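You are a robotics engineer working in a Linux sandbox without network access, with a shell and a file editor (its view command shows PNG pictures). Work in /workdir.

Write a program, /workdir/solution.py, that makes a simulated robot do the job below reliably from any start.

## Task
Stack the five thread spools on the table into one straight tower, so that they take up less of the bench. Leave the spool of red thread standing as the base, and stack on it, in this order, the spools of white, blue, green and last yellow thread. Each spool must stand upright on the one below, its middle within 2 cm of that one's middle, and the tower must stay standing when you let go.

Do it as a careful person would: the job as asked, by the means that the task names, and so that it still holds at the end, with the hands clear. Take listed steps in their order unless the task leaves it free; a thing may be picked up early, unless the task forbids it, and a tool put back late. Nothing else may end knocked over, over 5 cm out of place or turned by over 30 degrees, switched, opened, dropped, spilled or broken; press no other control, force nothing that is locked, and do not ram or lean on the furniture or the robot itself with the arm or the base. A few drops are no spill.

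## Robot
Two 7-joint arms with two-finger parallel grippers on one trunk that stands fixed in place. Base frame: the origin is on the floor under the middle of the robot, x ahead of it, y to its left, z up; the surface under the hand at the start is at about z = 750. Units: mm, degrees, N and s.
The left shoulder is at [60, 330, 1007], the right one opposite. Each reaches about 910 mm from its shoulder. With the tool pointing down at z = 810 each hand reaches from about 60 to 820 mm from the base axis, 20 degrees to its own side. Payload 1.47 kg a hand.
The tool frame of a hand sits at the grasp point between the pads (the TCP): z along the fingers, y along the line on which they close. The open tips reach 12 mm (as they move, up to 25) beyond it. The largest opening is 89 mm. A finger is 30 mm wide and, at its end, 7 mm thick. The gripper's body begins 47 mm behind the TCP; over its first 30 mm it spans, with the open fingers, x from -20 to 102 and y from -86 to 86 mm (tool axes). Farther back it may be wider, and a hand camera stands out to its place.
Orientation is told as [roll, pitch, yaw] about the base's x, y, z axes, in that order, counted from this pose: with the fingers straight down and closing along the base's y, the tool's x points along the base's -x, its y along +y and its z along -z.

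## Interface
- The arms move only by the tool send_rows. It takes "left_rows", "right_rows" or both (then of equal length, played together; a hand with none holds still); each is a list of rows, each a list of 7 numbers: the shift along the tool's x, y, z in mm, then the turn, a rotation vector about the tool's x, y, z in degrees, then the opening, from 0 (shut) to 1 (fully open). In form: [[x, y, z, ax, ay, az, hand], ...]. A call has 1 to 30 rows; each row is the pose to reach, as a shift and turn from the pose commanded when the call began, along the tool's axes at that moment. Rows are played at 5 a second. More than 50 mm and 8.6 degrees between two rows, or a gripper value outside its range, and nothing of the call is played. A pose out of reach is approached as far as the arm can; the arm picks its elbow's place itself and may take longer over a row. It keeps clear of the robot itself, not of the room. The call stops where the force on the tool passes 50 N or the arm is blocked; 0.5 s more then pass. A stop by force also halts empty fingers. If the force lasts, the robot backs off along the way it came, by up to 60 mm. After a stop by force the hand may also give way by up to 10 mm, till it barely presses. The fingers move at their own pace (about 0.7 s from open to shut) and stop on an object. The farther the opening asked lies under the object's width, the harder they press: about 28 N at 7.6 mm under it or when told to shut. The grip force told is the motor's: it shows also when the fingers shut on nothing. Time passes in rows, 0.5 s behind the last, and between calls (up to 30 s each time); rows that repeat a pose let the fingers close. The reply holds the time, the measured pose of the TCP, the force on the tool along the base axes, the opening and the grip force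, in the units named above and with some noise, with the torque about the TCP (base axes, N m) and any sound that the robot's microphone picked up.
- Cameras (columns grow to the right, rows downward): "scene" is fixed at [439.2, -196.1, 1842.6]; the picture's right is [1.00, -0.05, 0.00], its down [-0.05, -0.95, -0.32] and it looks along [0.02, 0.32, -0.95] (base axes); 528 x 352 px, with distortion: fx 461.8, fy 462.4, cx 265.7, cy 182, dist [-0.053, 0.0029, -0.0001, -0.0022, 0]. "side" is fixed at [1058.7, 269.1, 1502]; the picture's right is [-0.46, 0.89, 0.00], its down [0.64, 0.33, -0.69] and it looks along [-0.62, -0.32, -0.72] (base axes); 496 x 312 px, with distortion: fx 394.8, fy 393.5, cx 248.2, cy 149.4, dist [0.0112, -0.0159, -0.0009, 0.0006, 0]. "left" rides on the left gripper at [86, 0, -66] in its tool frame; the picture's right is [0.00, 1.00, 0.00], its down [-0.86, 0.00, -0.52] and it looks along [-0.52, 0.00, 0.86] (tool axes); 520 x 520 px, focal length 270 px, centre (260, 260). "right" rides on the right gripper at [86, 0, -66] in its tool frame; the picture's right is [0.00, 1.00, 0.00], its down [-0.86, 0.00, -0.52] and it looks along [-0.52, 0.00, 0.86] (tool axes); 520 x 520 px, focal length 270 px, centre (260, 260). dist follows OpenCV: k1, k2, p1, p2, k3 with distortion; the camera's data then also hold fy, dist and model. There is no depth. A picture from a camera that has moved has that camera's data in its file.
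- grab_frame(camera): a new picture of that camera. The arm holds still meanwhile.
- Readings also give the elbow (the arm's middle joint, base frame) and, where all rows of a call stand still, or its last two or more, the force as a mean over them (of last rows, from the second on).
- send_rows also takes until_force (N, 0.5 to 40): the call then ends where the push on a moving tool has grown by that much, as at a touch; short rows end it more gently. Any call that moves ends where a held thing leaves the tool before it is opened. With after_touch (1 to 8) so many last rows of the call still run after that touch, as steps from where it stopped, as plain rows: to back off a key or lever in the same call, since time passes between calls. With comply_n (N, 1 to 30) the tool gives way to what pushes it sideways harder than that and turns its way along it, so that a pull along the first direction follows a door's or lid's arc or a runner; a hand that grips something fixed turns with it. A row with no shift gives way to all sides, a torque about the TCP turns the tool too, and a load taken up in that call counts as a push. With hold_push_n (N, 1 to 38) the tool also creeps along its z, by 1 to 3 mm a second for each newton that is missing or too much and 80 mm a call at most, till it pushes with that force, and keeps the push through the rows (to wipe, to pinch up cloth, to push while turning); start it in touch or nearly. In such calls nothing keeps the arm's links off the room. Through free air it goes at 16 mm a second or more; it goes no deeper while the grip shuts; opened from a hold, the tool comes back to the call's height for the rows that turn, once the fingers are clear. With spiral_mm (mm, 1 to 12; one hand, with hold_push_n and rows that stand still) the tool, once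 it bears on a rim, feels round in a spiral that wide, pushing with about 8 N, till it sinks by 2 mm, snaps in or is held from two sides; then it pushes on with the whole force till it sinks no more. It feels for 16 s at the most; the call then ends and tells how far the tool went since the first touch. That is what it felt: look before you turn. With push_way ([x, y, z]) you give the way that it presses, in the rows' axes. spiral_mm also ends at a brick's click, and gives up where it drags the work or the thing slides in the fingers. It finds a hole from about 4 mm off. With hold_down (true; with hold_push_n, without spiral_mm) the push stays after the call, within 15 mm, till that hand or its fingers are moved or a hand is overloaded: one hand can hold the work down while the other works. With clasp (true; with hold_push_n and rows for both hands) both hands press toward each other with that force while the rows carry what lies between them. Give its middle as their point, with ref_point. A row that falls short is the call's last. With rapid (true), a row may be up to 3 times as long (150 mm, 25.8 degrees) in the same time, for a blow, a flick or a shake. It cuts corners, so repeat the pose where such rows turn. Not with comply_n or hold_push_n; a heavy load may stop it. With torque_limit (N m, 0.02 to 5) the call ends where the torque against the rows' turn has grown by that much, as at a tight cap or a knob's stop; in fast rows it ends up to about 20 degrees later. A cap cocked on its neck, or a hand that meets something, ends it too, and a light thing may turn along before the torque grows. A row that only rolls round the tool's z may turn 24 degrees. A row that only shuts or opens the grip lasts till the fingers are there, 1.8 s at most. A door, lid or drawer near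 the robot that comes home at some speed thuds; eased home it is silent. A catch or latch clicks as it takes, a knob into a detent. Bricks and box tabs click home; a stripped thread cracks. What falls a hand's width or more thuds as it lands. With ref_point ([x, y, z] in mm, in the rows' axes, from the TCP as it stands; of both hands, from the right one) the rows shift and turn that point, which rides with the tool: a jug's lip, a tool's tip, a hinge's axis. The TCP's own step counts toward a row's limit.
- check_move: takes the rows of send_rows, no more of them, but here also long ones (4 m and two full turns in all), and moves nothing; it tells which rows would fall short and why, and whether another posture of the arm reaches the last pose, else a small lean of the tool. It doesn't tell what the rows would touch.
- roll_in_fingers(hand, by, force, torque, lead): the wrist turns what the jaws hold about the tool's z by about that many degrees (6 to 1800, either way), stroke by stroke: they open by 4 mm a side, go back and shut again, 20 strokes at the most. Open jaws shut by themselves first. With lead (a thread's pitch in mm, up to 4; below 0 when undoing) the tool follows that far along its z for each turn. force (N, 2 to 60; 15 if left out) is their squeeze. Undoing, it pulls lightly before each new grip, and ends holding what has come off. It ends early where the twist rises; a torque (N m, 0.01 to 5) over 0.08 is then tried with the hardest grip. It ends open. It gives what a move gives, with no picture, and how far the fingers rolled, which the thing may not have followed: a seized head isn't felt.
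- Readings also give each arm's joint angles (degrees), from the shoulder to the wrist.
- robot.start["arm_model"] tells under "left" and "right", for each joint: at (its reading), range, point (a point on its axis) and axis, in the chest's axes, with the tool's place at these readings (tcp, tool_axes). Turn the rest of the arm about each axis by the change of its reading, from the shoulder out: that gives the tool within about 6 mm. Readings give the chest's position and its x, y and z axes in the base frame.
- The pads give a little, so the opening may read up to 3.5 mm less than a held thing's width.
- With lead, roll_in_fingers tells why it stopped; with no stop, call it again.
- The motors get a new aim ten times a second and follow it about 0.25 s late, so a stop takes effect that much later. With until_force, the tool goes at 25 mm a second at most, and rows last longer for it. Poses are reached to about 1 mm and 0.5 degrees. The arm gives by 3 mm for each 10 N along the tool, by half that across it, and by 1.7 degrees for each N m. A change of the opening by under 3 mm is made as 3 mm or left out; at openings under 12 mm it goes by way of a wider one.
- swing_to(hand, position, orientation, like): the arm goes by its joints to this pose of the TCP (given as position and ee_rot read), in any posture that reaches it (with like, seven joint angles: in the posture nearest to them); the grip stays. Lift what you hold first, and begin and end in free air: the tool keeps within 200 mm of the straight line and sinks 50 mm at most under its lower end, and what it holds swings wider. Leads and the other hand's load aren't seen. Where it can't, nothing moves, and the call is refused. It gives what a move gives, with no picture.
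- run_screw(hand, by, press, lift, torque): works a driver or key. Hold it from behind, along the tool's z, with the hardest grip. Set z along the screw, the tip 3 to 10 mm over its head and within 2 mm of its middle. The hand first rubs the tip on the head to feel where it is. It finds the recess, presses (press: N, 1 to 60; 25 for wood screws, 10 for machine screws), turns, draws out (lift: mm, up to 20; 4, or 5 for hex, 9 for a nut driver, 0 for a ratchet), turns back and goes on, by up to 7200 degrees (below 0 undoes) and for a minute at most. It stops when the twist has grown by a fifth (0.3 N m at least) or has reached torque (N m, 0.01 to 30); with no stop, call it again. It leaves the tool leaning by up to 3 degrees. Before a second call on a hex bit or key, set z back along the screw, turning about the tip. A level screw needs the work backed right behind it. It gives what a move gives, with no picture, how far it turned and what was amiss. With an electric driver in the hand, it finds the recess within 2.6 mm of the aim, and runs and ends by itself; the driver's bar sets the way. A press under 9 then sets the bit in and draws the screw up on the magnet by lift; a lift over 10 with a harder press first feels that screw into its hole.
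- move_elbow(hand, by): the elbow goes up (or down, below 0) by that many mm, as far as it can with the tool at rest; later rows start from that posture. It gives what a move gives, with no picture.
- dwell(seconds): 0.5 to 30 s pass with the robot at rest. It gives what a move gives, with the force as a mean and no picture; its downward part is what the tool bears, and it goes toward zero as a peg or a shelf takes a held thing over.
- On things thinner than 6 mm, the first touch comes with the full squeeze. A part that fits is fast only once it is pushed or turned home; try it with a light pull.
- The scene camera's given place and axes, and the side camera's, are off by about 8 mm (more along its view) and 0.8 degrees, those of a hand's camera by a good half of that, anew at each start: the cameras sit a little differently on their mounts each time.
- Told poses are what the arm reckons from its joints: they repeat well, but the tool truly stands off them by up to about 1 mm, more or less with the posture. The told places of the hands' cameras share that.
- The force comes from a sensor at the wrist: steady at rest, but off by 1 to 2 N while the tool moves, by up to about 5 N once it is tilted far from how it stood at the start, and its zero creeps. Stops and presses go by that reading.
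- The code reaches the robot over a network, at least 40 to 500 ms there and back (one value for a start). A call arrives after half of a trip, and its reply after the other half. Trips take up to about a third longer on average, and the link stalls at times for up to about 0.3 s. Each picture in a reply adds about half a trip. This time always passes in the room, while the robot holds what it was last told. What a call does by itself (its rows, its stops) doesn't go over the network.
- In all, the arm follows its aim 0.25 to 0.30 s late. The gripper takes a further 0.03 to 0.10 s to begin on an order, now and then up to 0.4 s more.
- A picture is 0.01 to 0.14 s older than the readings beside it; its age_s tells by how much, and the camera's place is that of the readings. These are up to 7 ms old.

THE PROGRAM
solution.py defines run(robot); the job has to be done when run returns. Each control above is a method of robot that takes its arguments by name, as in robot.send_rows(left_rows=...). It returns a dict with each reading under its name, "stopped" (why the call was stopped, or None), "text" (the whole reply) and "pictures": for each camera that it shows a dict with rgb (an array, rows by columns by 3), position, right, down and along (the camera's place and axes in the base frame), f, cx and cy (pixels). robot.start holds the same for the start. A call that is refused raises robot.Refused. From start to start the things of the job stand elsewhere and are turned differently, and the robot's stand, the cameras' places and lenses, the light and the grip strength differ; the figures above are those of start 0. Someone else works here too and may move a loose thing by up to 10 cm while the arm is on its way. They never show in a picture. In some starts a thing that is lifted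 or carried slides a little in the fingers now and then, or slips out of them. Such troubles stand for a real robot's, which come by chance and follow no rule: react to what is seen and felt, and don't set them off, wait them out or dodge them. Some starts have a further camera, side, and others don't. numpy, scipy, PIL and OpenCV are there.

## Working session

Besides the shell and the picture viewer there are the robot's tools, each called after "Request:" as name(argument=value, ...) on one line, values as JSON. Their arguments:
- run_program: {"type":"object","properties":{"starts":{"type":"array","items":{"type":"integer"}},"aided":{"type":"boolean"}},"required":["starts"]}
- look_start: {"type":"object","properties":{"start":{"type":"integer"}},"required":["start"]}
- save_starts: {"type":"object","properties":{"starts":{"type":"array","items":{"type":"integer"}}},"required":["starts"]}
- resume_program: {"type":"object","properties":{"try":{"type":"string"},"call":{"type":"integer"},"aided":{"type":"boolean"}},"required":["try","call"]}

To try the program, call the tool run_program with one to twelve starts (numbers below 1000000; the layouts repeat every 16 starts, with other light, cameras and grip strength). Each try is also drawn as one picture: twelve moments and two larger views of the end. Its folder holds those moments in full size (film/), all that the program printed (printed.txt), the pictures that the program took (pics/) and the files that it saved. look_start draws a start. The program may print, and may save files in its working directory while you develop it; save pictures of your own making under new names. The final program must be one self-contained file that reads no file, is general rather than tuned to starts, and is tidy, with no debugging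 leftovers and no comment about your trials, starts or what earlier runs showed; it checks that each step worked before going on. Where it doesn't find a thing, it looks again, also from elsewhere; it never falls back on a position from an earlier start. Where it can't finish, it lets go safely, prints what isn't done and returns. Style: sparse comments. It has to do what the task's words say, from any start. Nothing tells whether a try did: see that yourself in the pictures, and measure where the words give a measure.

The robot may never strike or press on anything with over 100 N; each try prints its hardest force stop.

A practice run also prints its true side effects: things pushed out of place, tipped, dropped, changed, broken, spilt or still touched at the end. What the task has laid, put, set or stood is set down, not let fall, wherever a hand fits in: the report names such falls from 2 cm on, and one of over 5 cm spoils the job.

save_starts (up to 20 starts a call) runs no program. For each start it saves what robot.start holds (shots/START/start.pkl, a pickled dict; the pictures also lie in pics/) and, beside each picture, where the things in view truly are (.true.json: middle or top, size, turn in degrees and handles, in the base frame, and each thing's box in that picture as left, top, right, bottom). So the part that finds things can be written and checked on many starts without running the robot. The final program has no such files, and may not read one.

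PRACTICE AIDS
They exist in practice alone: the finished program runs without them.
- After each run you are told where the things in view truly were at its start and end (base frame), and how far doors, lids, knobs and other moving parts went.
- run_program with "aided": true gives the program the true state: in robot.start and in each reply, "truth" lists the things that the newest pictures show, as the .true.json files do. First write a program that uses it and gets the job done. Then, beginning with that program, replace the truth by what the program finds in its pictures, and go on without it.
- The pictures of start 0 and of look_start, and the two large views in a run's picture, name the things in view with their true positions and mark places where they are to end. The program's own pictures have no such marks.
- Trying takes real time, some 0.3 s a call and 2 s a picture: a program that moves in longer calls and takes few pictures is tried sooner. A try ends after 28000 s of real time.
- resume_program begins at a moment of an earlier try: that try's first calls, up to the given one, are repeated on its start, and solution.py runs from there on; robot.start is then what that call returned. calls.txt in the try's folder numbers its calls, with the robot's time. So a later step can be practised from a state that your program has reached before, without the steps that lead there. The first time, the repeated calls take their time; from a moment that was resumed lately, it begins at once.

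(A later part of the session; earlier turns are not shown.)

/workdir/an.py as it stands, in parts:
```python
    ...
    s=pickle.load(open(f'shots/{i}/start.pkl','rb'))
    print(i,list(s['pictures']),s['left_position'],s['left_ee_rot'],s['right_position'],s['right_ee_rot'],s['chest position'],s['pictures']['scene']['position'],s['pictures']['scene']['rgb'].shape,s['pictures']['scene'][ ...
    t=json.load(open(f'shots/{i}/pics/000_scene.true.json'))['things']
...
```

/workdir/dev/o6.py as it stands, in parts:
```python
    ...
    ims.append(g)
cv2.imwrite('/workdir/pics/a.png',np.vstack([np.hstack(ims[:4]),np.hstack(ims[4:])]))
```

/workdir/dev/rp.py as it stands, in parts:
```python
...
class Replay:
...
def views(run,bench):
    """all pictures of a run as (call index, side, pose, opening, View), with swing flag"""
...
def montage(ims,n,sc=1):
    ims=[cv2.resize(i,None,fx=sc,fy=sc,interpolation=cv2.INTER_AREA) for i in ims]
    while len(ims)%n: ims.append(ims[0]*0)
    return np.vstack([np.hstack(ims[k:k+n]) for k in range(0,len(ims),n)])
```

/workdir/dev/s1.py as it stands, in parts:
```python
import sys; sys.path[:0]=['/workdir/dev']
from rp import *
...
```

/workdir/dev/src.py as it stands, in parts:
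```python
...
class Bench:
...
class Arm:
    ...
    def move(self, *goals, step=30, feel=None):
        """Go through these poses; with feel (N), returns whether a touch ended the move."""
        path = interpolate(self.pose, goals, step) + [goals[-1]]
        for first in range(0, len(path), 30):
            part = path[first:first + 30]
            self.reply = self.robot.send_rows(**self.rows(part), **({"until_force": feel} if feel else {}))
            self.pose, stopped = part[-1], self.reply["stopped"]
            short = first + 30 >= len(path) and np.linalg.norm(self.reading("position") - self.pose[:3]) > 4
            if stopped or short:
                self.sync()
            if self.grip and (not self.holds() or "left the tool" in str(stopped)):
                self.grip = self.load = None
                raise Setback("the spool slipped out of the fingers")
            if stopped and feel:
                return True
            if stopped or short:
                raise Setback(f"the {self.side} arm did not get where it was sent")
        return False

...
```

Request:
run_program(starts=[101,105,106,108,109,110,111,100])

```text
start 101: the program ran to its end; ended at 244 s after 104 calls; force stops 0; side effects: none; picture: runs/011_start101/film.png
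truly, at the start (base frame, mm): thread spool middle [817.0, 89.0, 771.0], turned 16.0 degrees; thread spool middle [560.0, 213.0, 771.0], turned -132.0 degrees; thread spool middle [727.0, -38.0, 771.0], turned -120.0 degrees; thread spool middle [657.0, 75.0, 771.0], turned -159.0 degrees; thread spool middle [805.0, -112.0, 771.0], turned -109.0 degrees; spares box lid middle [920.0, 376.0, 898.0], turned to -0.0 degrees (shut 0.0, open 150.0); spares box middle [922.0, 384.0, 825.0], turned -21.0 degrees
truly, at the end (base frame, mm): thread spool middle [561.0, 214.0, 814.0], turned 21.0 degrees; thread spool middle [560.0, 213.0, 771.0], turned -132.0 degrees; thread spool middle [560.0, 215.0, 857.0], turned -96.0 degrees; thread spool middle [561.0, 215.0, 900.0], turned -149.0 degrees; thread spool middle [561.0, 214.0, 943.0], turned -78.0 degrees
truly, parts that move: spares box lid turns from 0 (shut) to 150 (open) degrees: -0 at the start, -0 to -0 on the way, -0 at the end; zip bag flap turns from 0 (shut) to 120 (open) degrees: -0 at the start, -0 to -0 on the way, -0 at the end; zip bag flap turns from 0 (shut) to 120 (open) degrees: -0 at the start, -0 to -0 on the way, -0 at the end; valve nut turns from 0 (shut) to 720 (open) degrees: 0 at the start, 0 to 0 on the way, 0 at the end; tester button slides from 0 (shut) to 2 (open) mm: -0 at the start, -0 to -0 on the way, -0 at the end; zip bag flap turns from 0 (shut) to 120 (open) degrees: -0 at the start, -0 to -0 on the way, -0 at the end; parcel box lid turns from 0 (shut) to 150 (open) degrees: -0 at the start, -0 to -0 on the way, -0 at the end
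read 10 True blue[727.  -37.  771.5]x9f21 green[657.3  75.7 771.5]x9f22 yellow[ 805.2 -111.   771.5]x7f7 red[560.5 213.2 771.5]x6f12 white[817.5  89.7 771.5]x7f0
['white'] left m25 [817.5  89.7 784.  -17.6  20. ] t20 -> [560.5 213.2 793. ] 
['blue'] right m28 [727.  -37.1 784.   23.7  10. ] t10 -> [561.2 214.2 836. ] 
['green'] left m30 [657.4  75.5 784.  -23.1   0. ] t0 -> [559.8 215.6 879. ] 
['yellow'] right m25 [ 805.2 -111.3  784.    16.4   20. ] t20 -> [562.  216.3 922. ] 
The tower stands: red, white, blue, green, yellow.

start 105: the program ran to its end; ended at 492 s after 258 calls; force stops 0; side effects: none; picture: runs/011_start105/film.png
truly, at the start (base frame, mm): thread spool middle [727.0, -106.0, 771.0], turned -16.0 degrees; thread spool middle [594.0, -116.0, 771.0], turned -103.0 degrees; thread spool middle [676.0, 196.0, 771.0], turned -136.0 degrees; thread spool middle [674.0, 140.0, 771.0], turned -140.0 degrees; thread spool middle [694.0, 14.0, 771.0], turned 136.0 degrees
truly, at the end (base frame, mm): thread spool middle [594.0, -115.0, 814.0], turned -6.0 degrees; thread spool middle [594.0, -116.0, 771.0], turned -103.0 degrees; thread spool middle [595.0, -114.0, 857.0], turned -122.0 degrees; thread spool middle [595.0, -113.0, 900.0], turned 142.0 degrees; thread spool middle [595.0, -114.0, 943.0], turned -101.0 degrees
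truly, parts that move: spares box lid turns from 0 (shut) to 150 (open) degrees: -0 at the start, -0 to -0 on the way, -0 at the end; zip bag flap turns from 0 (shut) to 120 (open) degrees: -0 at the start, -0 to -0 on the way, -0 at the end; valve nut turns from 0 (shut) to 720 (open) degrees: 0 at the start, 0 to 0 on the way, 0 at the end; zip bag flap turns from 0 (shut) to 120 (open) degrees: -0 at the start, -0 to -0 on the way, -0 at the end; zip bag flap turns from 0 (shut) to 120 (open) degrees: -0 at the start, -0 to -0 on the way, -0 at the end; valve nut turns from 0 (shut) to 720 (open) degrees: 0 at the start, 0 to 0 on the way, 0 at the end; valve nut turns from 0 (shut) to 720 (open) degrees: 0 at the start, 0 to 0 on the way, 0 at the end
read 10 True yellow[693.9  15.4 771.5]x10f23 red[ 593.9 -115.   771.5]x8f18 green[673.7 141.5 771.5]x7f14 white[ 727.  -104.7  771.5]x8f10 blue[675.4 197.4 771.5]x6f12
['white'] right m30 [ 727.  -104.7  784.    18.7    0. ] t0 -> [ 593.9 -115.   793. ] 
['blue'] left m27 [675.4 197.4 784.   62.8   0. ] t0 -> [ 594.1 -113.   836. ] 
Looking again: the spool is not the one expected under the hand.
read 10 True yellow[693.9  15.4 771.5]x10f23 green[673.7 141.5 771.5]x7f14 blue[733.  251.7 771.5]x7f9 red[ 593.9 -114.9  771.5]x0f0 white[ 593.8 -113.6  814.5]x7f19
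['blue'] left m27 [733.  251.7 784.  -51.6   0. ] t0 -> [ 593.8 -113.6  836. ] 
['green'] left m28 [673.6 141.5 784.  -17.1  10. ] t10 -> [ 594.1 -113.1  879. ] 
   stop 103 stopped in row 14 (left hand): the held thing left the tool; the commanded pose is now the
Looking again: the spool slipped out of the fingers.
read 10 True green[594.3   2.1 771.5]x10f24 yellow[693.9  15.4 771.5]x10f23 red[ 593.9 -114.9  771.5]x0f0 white[ 593.7 -113.4  814.5]x0f0 blue[ 594.7 -113.1  857.5]x7f25
['green'] right m30 [594.3   2.1 784.   31.9   0. ] t0 -> [ 594.7 -113.1  879. ] 
['yellow'] left m28 [693.9  15.3 784.  -26.4  10. ] t10 -> [ 594.3 -112.   922. ] 
   stop 157 stopped in row 11 (left hand): the held thing left the tool; the commanded pose is now the
Looking again: the spool slipped out of the fingers.
read 10 True red[ 593.9 -114.9  771.5]x0f0 white[ 593.7 -113.4  814.5]x0f0 blue[ 594.8 -113.1  857.5]x0f0 green[ 594.4 -112.2  900.5]x7f29 yellow[700.5 -49.  764. ]LY147x8f0
   head -33 faith 3.1
['yellow'] right m10 [700.2 -48.8 777.   57.    0. ] t0 -> [655.  25. 750.] ASIDE
['yellow'] left m26 [637.5  25.1 778.    3.   60. ] t-30 -> [640.  95. 750.] ASIDE
['yellow'] left m28 [639.   93.  784.  -22.3  10. ] t10 -> [ 594.4 -112.3  922. ] 
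The tower stands: red, white, blue, green, yellow.

start 106: the program ran to its end; ended at 294 s after 133 calls; force stops 0; side effects: none; picture: runs/011_start106/film.png
truly, at the start (base frame, mm): thread spool middle [831.0, 170.0, 771.0], turned 175.0 degrees; thread spool middle [608.0, -113.0, 771.0], turned -98.0 degrees; thread spool middle [807.0, 104.0, 771.0], turned -125.0 degrees; thread spool middle [607.0, 8.0, 771.0], turned -125.0 degrees; thread spool middle [641.0, 195.0, 771.0], turned 109.0 degrees
truly, at the end (base frame, mm): thread spool middle [609.0, -113.0, 814.0], turned 178.0 degrees; thread spool middle [608.0, -113.0, 771.0], turned -98.0 degrees; thread spool middle [609.0, -112.0, 857.0], turned -147.0 degrees; thread spool middle [609.0, -111.0, 900.0], turned -135.0 degrees; thread spool middle [610.0, -111.0, 943.0], turned 83.0 degrees
truly, parts that move: spares box lid turns from 0 (shut) to 150 (open) degrees: -0 at the start, -0 to -0 on the way, -0 at the end; zip bag flap turns from 0 (shut) to 120 (open) degrees: -0 at the start, -0 to -0 on the way, -0 at the end; zip bag flap turns from 0 (shut) to 120 (open) degrees: -0 at the start, -0 to -0 on the way, -0 at the end; valve nut turns from 0 (shut) to 720 (open) degrees: 0 at the start, 0 to 0 on the way, 0 at the end; tester button slides from 0 (shut) to 2 (open) mm: -0 at the start, -0 to -0 on the way, -0 at the end; zip bag flap turns from 0 (shut) to 120 (open) degrees: -0 at the start, -0 to -0 on the way, -0 at the end
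read 10 True green[607.3   8.6 771.5]x10f25 red[ 608.4 -112.2  771.5]x9f20 blue[806.3 105.2 771.5]x7f7 yellow[641.4 196.  771.5]x6f11 white[831.1 171.1 771.5]x7f2
['white'] left m18 [831.1 171.1 784.  -41.6  30. ] t30 -> [ 608.4 -112.2  793. ] 
['blue'] left m25 [806.7 105.1 784.  -16.8  20. ] t20 -> [ 608.8 -111.9  836. ] 
Looking again: the spool is not the one expected under the hand.
read 10 True green[607.3   8.8 771.5]x10f25 blue[748.7 110.  771.5]x8f14 red[ 608.2 -112.2  771.5]x0f0 white[ 609.5 -111.8  814.5]x8f22 yellow[641.2 196.2 771.5]x5f11
['blue'] left m28 [748.7 110.  784.  -17.7  10. ] t10 -> [ 609.5 -111.8  836. ] 
['green'] right m30 [607.2   8.8 784.   31.8   0. ] t0 -> [ 609.2 -111.   879. ] 
['yellow'] left m28 [641.2 196.  784.  -13.   10. ] t10 -> [ 609.3 -110.3  922. ] 
The tower stands: red, white, blue, green, yellow.

start 108: the program ran to its end; ended at 260 s after 132 calls; force stops 0; side effects: none; picture: runs/011_start108/film.png
truly, at the start (base frame, mm): thread spool middle [653.0, -171.0, 771.0], turned -172.0 degrees; thread spool middle [686.0, 195.0, 771.0], turned -71.0 degrees; thread spool middle [683.0, 256.0, 771.0], turned 90.0 degrees; thread spool middle [738.0, 130.0, 771.0], turned 23.0 degrees; thread spool middle [570.0, -38.0, 771.0], turned -151.0 degrees; sensor board middle [856.0, -81.0, 753.0], turned -77.0 degrees; old coin cell middle [850.0, -56.0, 753.0], turned -77.0 degrees; bare sensor board middle [772.0, -447.0, 753.0], turned -95.0 degrees; zip bag flap middle [916.0, -57.0, 752.0], turned to -0.0 degrees (shut 0.0, open 120.0); zip bag middle [925.0, -71.0, 753.0], turned -90.0 degrees; tester button middle [800.0, -493.0, 774.0], slid to -0.0 (shut 0.0, open 2.0); zip bag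 flap middle [876.0, 44.0, 752.0], turned to -0.0 degrees (shut 0.0, open 120.0); new coin cell middle [899.0, 15.0, 753.0], turned 28.0 degrees; zip bag middle [887.0, 30.0, 753.0], turned -90.0 degrees; new coin cell middle [938.0, -84.0, 753.0], turned -132.0 degrees
truly, at the end (base frame, mm): thread spool middle [687.0, 196.0, 814.0], turned -159.0 degrees; thread spool middle [686.0, 195.0, 771.0], turned -71.0 degrees; thread spool middle [687.0, 196.0, 857.0], turned 114.0 degrees; thread spool middle [688.0, 196.0, 900.0], turned 32.0 degrees; thread spool middle [688.0, 196.0, 943.0], turned -127.0 degrees
truly, parts that move: zip bag flap turns from 0 (shut) to 120 (open) degrees: -0 at the start, -0 to -0 on the way, -0 at the end; tester button slides from 0 (shut) to 2 (open) mm: -0 at the start, -0 to -0 on the way, -0 at the end; zip bag flap turns from 0 (shut) to 120 (open) degrees: -0 at the start, -0 to -0 on the way, -0 at the end; zip bag flap turns from 0 (shut) to 120 (open) degrees: -0 at the start, -0 to -0 on the way, -0 at the end; spares box lid turns from 0 (shut) to 150 (open) degrees: -0 at the start, -0 to -0 on the way, -0 at the end; valve nut turns from 0 (shut) to 720 (open) degrees: 0 at the start, 0 to 0 on the way, 0 at the end
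read 10 True yellow[569.2 -37.4 771.5]x10f23 green[736.9 130.9 771.5]x8f15 blue[682.3 257.1 771.5]x7f10 red[685.3 196.1 771.5]x7f14 white[ 652.6 -170.6  771.5]x6f13
['white'] left m24 [ 652.6 -170.6  784.   -40.2   20. ] t20 -> [685.3 196.1 793. ] 
['blue'] left m21 [682.3 256.7 784.  -51.7  10. ] t10 -> [686.  196.3 836. ] 
['green'] left m26 [736.9 130.7 784.  -16.4   0. ] t0 -> [686.3 197.  879. ] 
Looking again: the spool is not the one expected under the hand.
read 10 True yellow[569.2 -37.4 771.5]x10f23 green[791.7  55.9 771.5]x7f10 red[685.3 195.8 771.5]x0f0 white[686.1 196.5 814.5]x0f0 blue[686.2 196.6 857.5]x7f18
['green'] left m25 [791.7  55.9 784.  -20.5  20. ] t20 -> [686.2 196.6 879. ] 
['yellow'] left m30 [569.2 -37.5 784.  -35.8   0. ] t0 -> [687.4 197.1 922. ] 
The tower stands: red, white, blue, green, yellow.

start 109: the program ran to its end; ended at 659 s after 298 calls; force stops 0; side effects: none; picture: runs/011_start109/film.png
truly, at the start (base frame, mm): thread spool middle [649.0, 43.0, 771.0], turned 45.0 degrees; thread spool middle [815.0, -161.0, 771.0], turned -60.0 degrees; thread spool middle [765.0, 20.0, 771.0], turned 103.0 degrees; thread spool middle [625.0, 317.0, 771.0], turned -61.0 degrees; thread spool middle [770.0, -227.0, 771.0], turned 114.0 degrees
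truly, at the end (base frame, mm): thread spool middle [819.0, -159.0, 814.0], turned 26.0 degrees; thread spool middle [819.0, -160.0, 771.0], turned -59.0 degrees; thread spool middle [819.0, -158.0, 857.0], turned 94.0 degrees; thread spool middle [816.0, -158.0, 900.0], turned 155.0 degrees; thread spool middle [815.0, -159.0, 943.0], turned 107.0 degrees
truly, parts that move: spares box lid turns from 0 (shut) to 150 (open) degrees: -0 at the start, -0 to -0 on the way, -0 at the end; zip bag flap turns from 0 (shut) to 120 (open) degrees: -0 at the start, -0 to -0 on the way, -0 at the end; valve nut turns from 0 (shut) to 720 (open) degrees: 0 at the start, 0 to 0 on the way, 0 at the end; zip bag flap turns from 0 (shut) to 120 (open) degrees: -0 at the start, -0 to -0 on the way, -0 at the end; zip bag flap turns from 0 (shut) to 120 (open) degrees: -0 at the start, -0 to -0 on the way, -0 at the end; tester button slides from 0 (shut) to 2 (open) mm: -0 at the start, -0 to -0 on the way, -0 at the end; zip bag flap turns from 0 (shut) to 120 (open) degrees: -0 at the start, -0 to -0 on the way, -0 at the end; parcel box lid turns from 0 (shut) to 150 (open) degrees: -0 at the start, -0 to -0 on the way, -0 at the end
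read 10 True white[648.3  44.  771.5]x9f22 blue[763.6  21.2 771.5]x7f11 yellow[ 768.9 -226.   771.5]x7f9 red[ 813.2 -159.8  771.5]x7f7 green[624.8 318.  771.5]x5f6
['white'] right m25 [648.3  44.  784.   32.4  20. ] t20 -> [ 813.2 -159.8  793. ] 
['blue'] right m25 [763.6  21.  784.   26.5  20. ] t20 -> [ 812.8 -159.   836. ] 
['green'] right m18 [624.8 317.7 784.   48.9  48. ] t48 -> [ 813.  -158.3  879. ] 
   stop 72 stopped in row 3 (right hand): the held thing left the tool; the commanded pose is now the
Looking again: the spool slipped out of the fingers.
read 10 True yellow[ 768.3 -227.8  771.5]x7f9 green[ 786.8 -183.2  764. ]LY77x8f0 red[ 813.5 -159.6  771.5]x0f0 white[ 812.7 -159.   814.5]x0f0 blue[ 811.8 -157.9  857.5]x3f4
   head 77 faith 0.0
['yellow'] right m5 [ 768.3 -227.9  784.    68.2   30. ] t30 -> [640.   0. 750.] ASIDE
Looking again: the spool is not the one expected under the hand.
read 10 True yellow[ 822.  -262.1  771.5]x5f3 green[ 786.8 -182.8  764. ]LY77x8f0 red[ 813.5 -159.6  771.5]x0f0 white[ 812.7 -159.   814.5]x0f0 blue[ 811.7 -157.7  857.5]x3f4
   head -103 faith 2.9
['green'] right m10 [ 782.5 -199.7  781.3 -103.   -30. ] t60 -> [640.   0. 750.] ASIDE
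   stop 168 stopped in row 15 (right hand): the held thing left the tool; the commanded pose is now th
Looking again: the spool slipped out of the fingers.
read 10 True yellow[ 822.2 -262.2  771.5]x5f3 green[ 787.  -352.4  764. ]LY108x5f1 red[ 813.5 -159.6  771.5]x0f0 white[ 812.7 -159.   814.5]x0f0 blue[ 816.4 -156.3  857.5]x3f3
   head 108 faith 3.2
['green'] right m18 [ 781.2 -335.1  781.3  108.   -30. ] t60 -> [640.   0. 750.] ASIDE
   stop 209 stopped in row 14 (right hand): the held thing left the tool; the commanded pose is now th
Looking again: the spool slipped out of the fingers.
read 10 True yellow[ 822.  -262.6  771.5]x5f3 green[ 688.2 -262.1  764. ]LY83x6f0 red[ 813.5 -159.6  771.5]x0f0 white[ 812.7 -159.   814.5]x0f0 blue[ 816.1 -156.3  857.5]x3f4
   head 81 faith 2.8
['green'] right m27 [ 690.9 -244.1  781.3   81.   -30. ] t60 -> [640.   0. 750.] ASIDE
['green'] right m22 [640.5  -0.  784.   29.6  30. ] t30 -> [ 816.1 -156.2  879. ] 
['yellow'] right m22 [ 822.2 -262.   784.    20.1   30. ] t30 -> [ 815.6 -156.9  922. ] 
The tower stands: red, white, blue, green, yellow.

start 110: the program ran to its end; ended at 254 s after 137 calls; force stops 0; side effects: none; picture: runs/011_start110/film.png
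truly, at the start (base frame, mm): thread spool middle [644.0, -166.0, 771.0], turned -40.0 degrees; thread spool middle [806.0, 3.0, 771.0], turned 175.0 degrees; thread spool middle [752.0, 74.0, 771.0], turned 168.0 degrees; thread spool middle [592.0, 182.0, 771.0], turned -63.0 degrees; thread spool middle [742.0, -143.0, 771.0], turned -118.0 degrees; spares box lid middle [870.0, 326.0, 898.0], turned to -0.0 degrees (shut 0.0, open 150.0)
truly, at the end (base frame, mm): thread spool middle [806.0, 2.0, 814.0], turned -24.0 degrees; thread spool middle [806.0, 3.0, 771.0], turned 175.0 degrees; thread spool middle [805.0, 1.0, 857.0], turned 165.0 degrees; thread spool middle [806.0, 1.0, 900.0], turned -70.0 degrees; thread spool middle [806.0, 2.0, 943.0], turned -107.0 degrees
truly, parts that move: spares box lid turns from 0 (shut) to 150 (open) degrees: -0 at the start, -0 to -0 on the way, -0 at the end; zip bag flap turns from 0 (shut) to 120 (open) degrees: -0 at the start, -0 to -0 on the way, -0 at the end; valve nut turns from 0 (shut) to 720 (open) degrees: 0 at the start, 0 to 0 on the way, 0 at the end; zip bag flap turns from 0 (shut) to 120 (open) degrees: -0 at the start, -0 to -0 on the way, -0 at the end; zip bag flap turns from 0 (shut) to 120 (open) degrees: -0 at the start, -0 to -0 on the way, -0 at the end; tester button slides from 0 (shut) to 2 (open) mm: -0 at the start, -0 to -0 on the way, -0 at the end; parcel box lid turns from 0 (shut) to 150 (open) degrees: -0 at the start, -0 to -0 on the way, -0 at the end
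read 10 True yellow[ 741.3 -142.9  771.5]x8f13 blue[751.4  73.7 771.5]x8f14 green[591.9 181.7 771.5]x6f13 white[ 643.7 -166.   771.5]x6f14 red[804.7   2.9 771.5]x6f6
['white'] left m22 [ 643.7 -166.   784.   -40.4   30. ] t30 -> [804.7   2.9 793. ] 
['blue'] left m22 [751.5  73.7 784.  -20.3  30. ] t30 -> [804.7   1.6 836. ] 
['green'] left m22 [591.9 181.9 784.  -15.6  30. ] t30 -> [805.    1.1 879. ] 
   stop 73 stopped in row 11 (left hand): the held thing left the tool; the commanded pose is now the
Looking again: the spool slipped out of the fingers.
read 10 True green[677.   97.8 771.5]x9f20 yellow[ 741.1 -143.2  771.5]x8f13 red[805.1   2.7 771.5]x0f0 white[804.5   2.  814.5]x0f0 blue[803.8   1.  857.5]x4f6
['green'] right m22 [677.   97.8 784.   34.7  30. ] t30 -> [803.8   1.  879. ] 
['yellow'] left m20 [ 741.1 -142.9  784.   -34.8   40. ] t40 -> [804.5   1.1 922. ] 
The tower stands: red, white, blue, green, yellow.

start 111: the program ran to its end; ended at 255 s after 131 calls; force stops 0; side effects: none; picture: runs/011_start111/film.png
truly, at the start (base frame, mm): thread spool middle [718.0, -185.0, 771.0], turned 95.0 degrees; thread spool middle [796.0, 41.0, 771.0], turned 151.0 degrees; thread spool middle [717.0, -67.0, 771.0], turned -39.0 degrees; thread spool middle [522.0, 103.0, 771.0], turned 159.0 degrees; thread spool middle [572.0, -234.0, 771.0], turned 113.0 degrees
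truly, at the end (base frame, mm): thread spool middle [797.0, 41.0, 814.0], turned 44.0 degrees; thread spool middle [796.0, 41.0, 771.0], turned 151.0 degrees; thread spool middle [796.0, 40.0, 857.0], turned -29.0 degrees; thread spool middle [795.0, 40.0, 900.0], turned 163.0 degrees; thread spool middle [796.0, 39.0, 943.0], turned 139.0 degrees
truly, parts that move: spares box lid turns from 0 (shut) to 150 (open) degrees: -0 at the start, -0 to -0 on the way, -0 at the end; zip bag flap turns from 0 (shut) to 120 (open) degrees: -0 at the start, -0 to -0 on the way, -0 at the end; valve nut turns from 0 (shut) to 720 (open) degrees: 0 at the start, 0 to 0 on the way, 0 at the end; zip bag flap turns from 0 (shut) to 120 (open) degrees: -0 at the start, -0 to -0 on the way, -0 at the end; zip bag flap turns from 0 (shut) to 120 (open) degrees: -0 at the start, -0 to -0 on the way, -0 at the end; tester button slides from 0 (shut) to 2 (open) mm: -0 at the start, -0 to -0 on the way, -0 at the end; parcel box lid turns from 0 (shut) to 150 (open) degrees: -0 at the start, -0 to -0 on the way, -0 at the end
read 10 True blue[716.9 -67.2 771.5]x9f20 green[522.4 102.3 771.5]x8f16 white[ 718.1 -185.2  771.5]x7f11 red[795.2  40.7 771.5]x7f9 yellow[ 572.2 -234.4  771.5]x5f10
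['white'] right m22 [ 718.1 -185.2  784.    12.4   30. ] t30 -> [795.2  40.7 793. ] 
Looking again: the spool is not the one expected under the hand.
read 10 True blue[716.9 -67.2 771.5]x9f20 green[522.5 102.4 771.5]x8f16 white[ 733.6 -131.5  771.5]x8f10 red[795.5  40.8 771.5]x7f9 yellow[ 572.  -234.5  771.5]x5f10
['white'] right m20 [ 733.6 -131.5  784.    76.4   30. ] t30 -> [795.5  40.8 793. ] 
['blue'] left m22 [717.1 -67.3 784.  -31.2  30. ] t30 -> [796.5  40.7 836. ] 
['green'] left m22 [522.6 102.5 784.  -26.2  30. ] t30 -> [795.9  40.3 879. ] 
['yellow'] left m22 [ 572.1 -234.8  784.   -47.8   30. ] t30 -> [796.1  39.4 922. ] 
The tower stands: red, white, blue, green, yellow.

start 100: the program ran to its end; ended at 287 s after 139 calls; force stops 0; side effects: none; picture: runs/011_start100/film.png
truly, at the start (base frame, mm): thread spool middle [880.0, -84.0, 771.0], turned -89.0 degrees; thread spool middle [808.0, 226.0, 771.0], turned 75.0 degrees; thread spool middle [670.0, -23.0, 771.0], turned -179.0 degrees; thread spool middle [796.0, 172.0, 771.0], turned -144.0 degrees; thread spool middle [712.0, -133.0, 771.0], turned 139.0 degrees; spares box lid middle [870.0, 376.0, 898.0], turned to -0.0 degrees (shut 0.0, open 150.0); spares box middle [872.0, 384.0, 825.0], turned -21.0 degrees; nail brush middle [740.0, 630.0, 767.0], turned -115.0 degrees; empty sensor housing middle [890.0, 187.0, 763.0], turned -55.0 degrees
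truly, at the end (base frame, mm): thread spool middle [809.0, 228.0, 814.0], turned -21.0 degrees; thread spool middle [808.0, 226.0, 771.0], turned 75.0 degrees; thread spool middle [809.0, 228.0, 857.0], turned -127.0 degrees; thread spool middle [808.0, 228.0, 900.0], turned -168.0 degrees; thread spool middle [809.0, 229.0, 943.0], turned -178.0 degrees
truly, parts that move: spares box lid turns from 0 (shut) to 150 (open) degrees: -0 at the start, -0 to -0 on the way, -0 at the end; zip bag flap turns from 0 (shut) to 120 (open) degrees: -0 at the start, -0 to -0 on the way, -0 at the end; valve nut turns from 0 (shut) to 720 (open) degrees: 0 at the start, 0 to 0 on the way, 0 at the end; zip bag flap turns from 0 (shut) to 120 (open) degrees: -0 at the start, -0 to -0 on the way, -0 at the end; zip bag flap turns from 0 (shut) to 120 (open) degrees: -0 at the start, -0 to -0 on the way, -0 at the end; tester button slides from 0 (shut) to 2 (open) mm: -0 at the start, -0 to -0 on the way, -0 at the end; reader switch slides from 0 (shut) to 12 (open) mm: 0 at the start, 0 to 0 on the way, 0 at the end; parcel box lid turns from 0 (shut) to 150 (open) degrees: -0 at the start, -0 to -0 on the way, -0 at the end
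read 10 True blue[669.1 -21.2 771.5]x9f20 yellow[ 711.2 -131.3  771.5]x8f16 green[795.5 173.7 771.5]x7f7 red[807.6 228.1 771.5]x6f6 white[878.6 -82.3 771.5]x6f0
['white'] right m8 [878.6 -82.3 784.   16.8  48. ] t48 -> [590.  40. 750.] ASIDE
['white'] left m19 [589.4  41.8 784.  -28.6  40. ] t40 -> [807.2 227.7 793. ] 
['green'] left m14 [794.9 173.3 784.   48.   20. ] t20 -> [590.  40. 750.] ASIDE
['blue'] left m21 [668.8 -21.2 784.  -30.   30. ] t30 -> [808.3 229.3 836. ] 
['green'] left m21 [591.   41.6 784.  -28.5  30. ] t30 -> [808.4 229.5 879. ] 
['yellow'] left m22 [ 710.7 -131.1  784.   -35.3   30. ] t30 -> [808.4 230.8 922. ] 
The tower stands: red, white, blue, green, yellow.
```

```bash
cd /workdir; cat > /tmp/b.py <<'E'
import sys; sys.path[:0]=['/workdir/dev']
from s1 import *
r=Replay('011_start109'); b=Bench(); V=views('011_start109',b)
ims=[]
for v in V:
    if v.i in range(158,169) or v.i in range(200,210) or v.i in range(243,256):
        im=(255*(v.rgb[:,:,::-1]/255.)**.7).astype(np.uint8); cv2.putText(im,str(v.i),(5,15),0,.6,(0,255,255),1); ims.append(im)
cv2.imwrite('/workdir/pics/a.png',montage(ims,4,.85))
for i in list(range(163,169))+list(range(204,210))+list(range(246,254)):
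    n,k,o,ref=r.log[i]
    if n=='send_rows': print(i,o['right_position'],o['right_ee_rot'],o['right_opening'],o['right_finger_force'],o['right_wrist_force'],len(k['right_rows']),o['text'][-160:].replace('\n',' | ') if o['stopped'] else '')
E
python /tmp/b.py
```

```text
163 [783.2, -199.3, 836.0] [-0.2, -30.0, 79.1] 40.0 0.2 [0.2, 0.3, -0.2] 2 
164 [784.0, -199.5, 781.1] [-0.2, -30.0, 79.1] 40.0 0.0 [0.3, -0.2, 0.1] 12 
166 [784.0, -199.6, 781.2] [-0.2, -30.0, 79.1] 27.6 28.2 [0.4, 0.0, 0.0] 3 
167 [716.8, -139.2, 921.1] [0.0, 0.4, 123.0] 0.0 22.8 [0.0, -0.1, 0.2] 30 es: [[1.0, 0.0, 0.0], [0.0, 1.0, 0.0], [0.0, 0.0, 1.0]] | stopped in row 15 (right hand): the held thing left the tool; the commanded pose is now the measured one
168 [702.4, -143.7, 1000.3] [-0.2, 0.4, 122.9] 0.0 22.4 [-0.4, 0.0, 0.5] 5 
204 [780.9, -334.8, 836.4] [-0.2, -29.9, -72.1] 40.0 0.0 [0.4, 0.1, -0.2] 2 
205 [780.4, -334.8, 781.2] [-0.2, -30.0, -72.1] 40.0 0.1 [0.2, 0.1, 0.1] 12 
207 [780.4, -334.8, 781.3] [-0.2, -30.0, -72.1] 27.6 27.5 [0.3, 0.2, 0.1] 3 
208 [689.7, -144.0, 841.0] [0.1, 22.4, -117.6] 0.0 22.7 [0.3, 0.4, -0.2] 22 es: [[1.0, 0.0, 0.0], [0.0, 1.0, 0.0], [0.0, 0.0, 1.0]] | stopped in row 14 (right hand): the held thing left the tool; the commanded pose is now the measured one
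209 [689.2, -144.4, 1000.3] [0.1, 22.4, -117.6] 0.0 22.3 [0.6, 0.2, -0.4] 9 
246 [690.6, -243.1, 781.3] [0.1, -29.9, -99.0] 40.0 0.1 [0.3, -0.1, -0.1] 12 
248 [690.7, -243.1, 781.6] [0.1, -29.9, -99.0] 27.6 28.0 [0.2, -0.1, 0.1] 3 
249 [624.6, -8.5, 821.6] [0.3, 59.9, -150.3] 27.6 27.5 [0.6, 0.8, -0.7] 19 
251 [624.7, -8.4, 821.4] [0.3, 59.9, -150.2] 27.6 27.0 [0.6, 0.6, -0.7] 1 
252 [625.2, -8.0, 789.3] [0.3, 59.9, -150.3] 27.6 27.4 [0.7, 0.7, 0.3] 30 opped in row 28 (right hand): the force on the tool changed by as much as was asked; the commanded pose now lies on the row's line, as far along as the tool got
```

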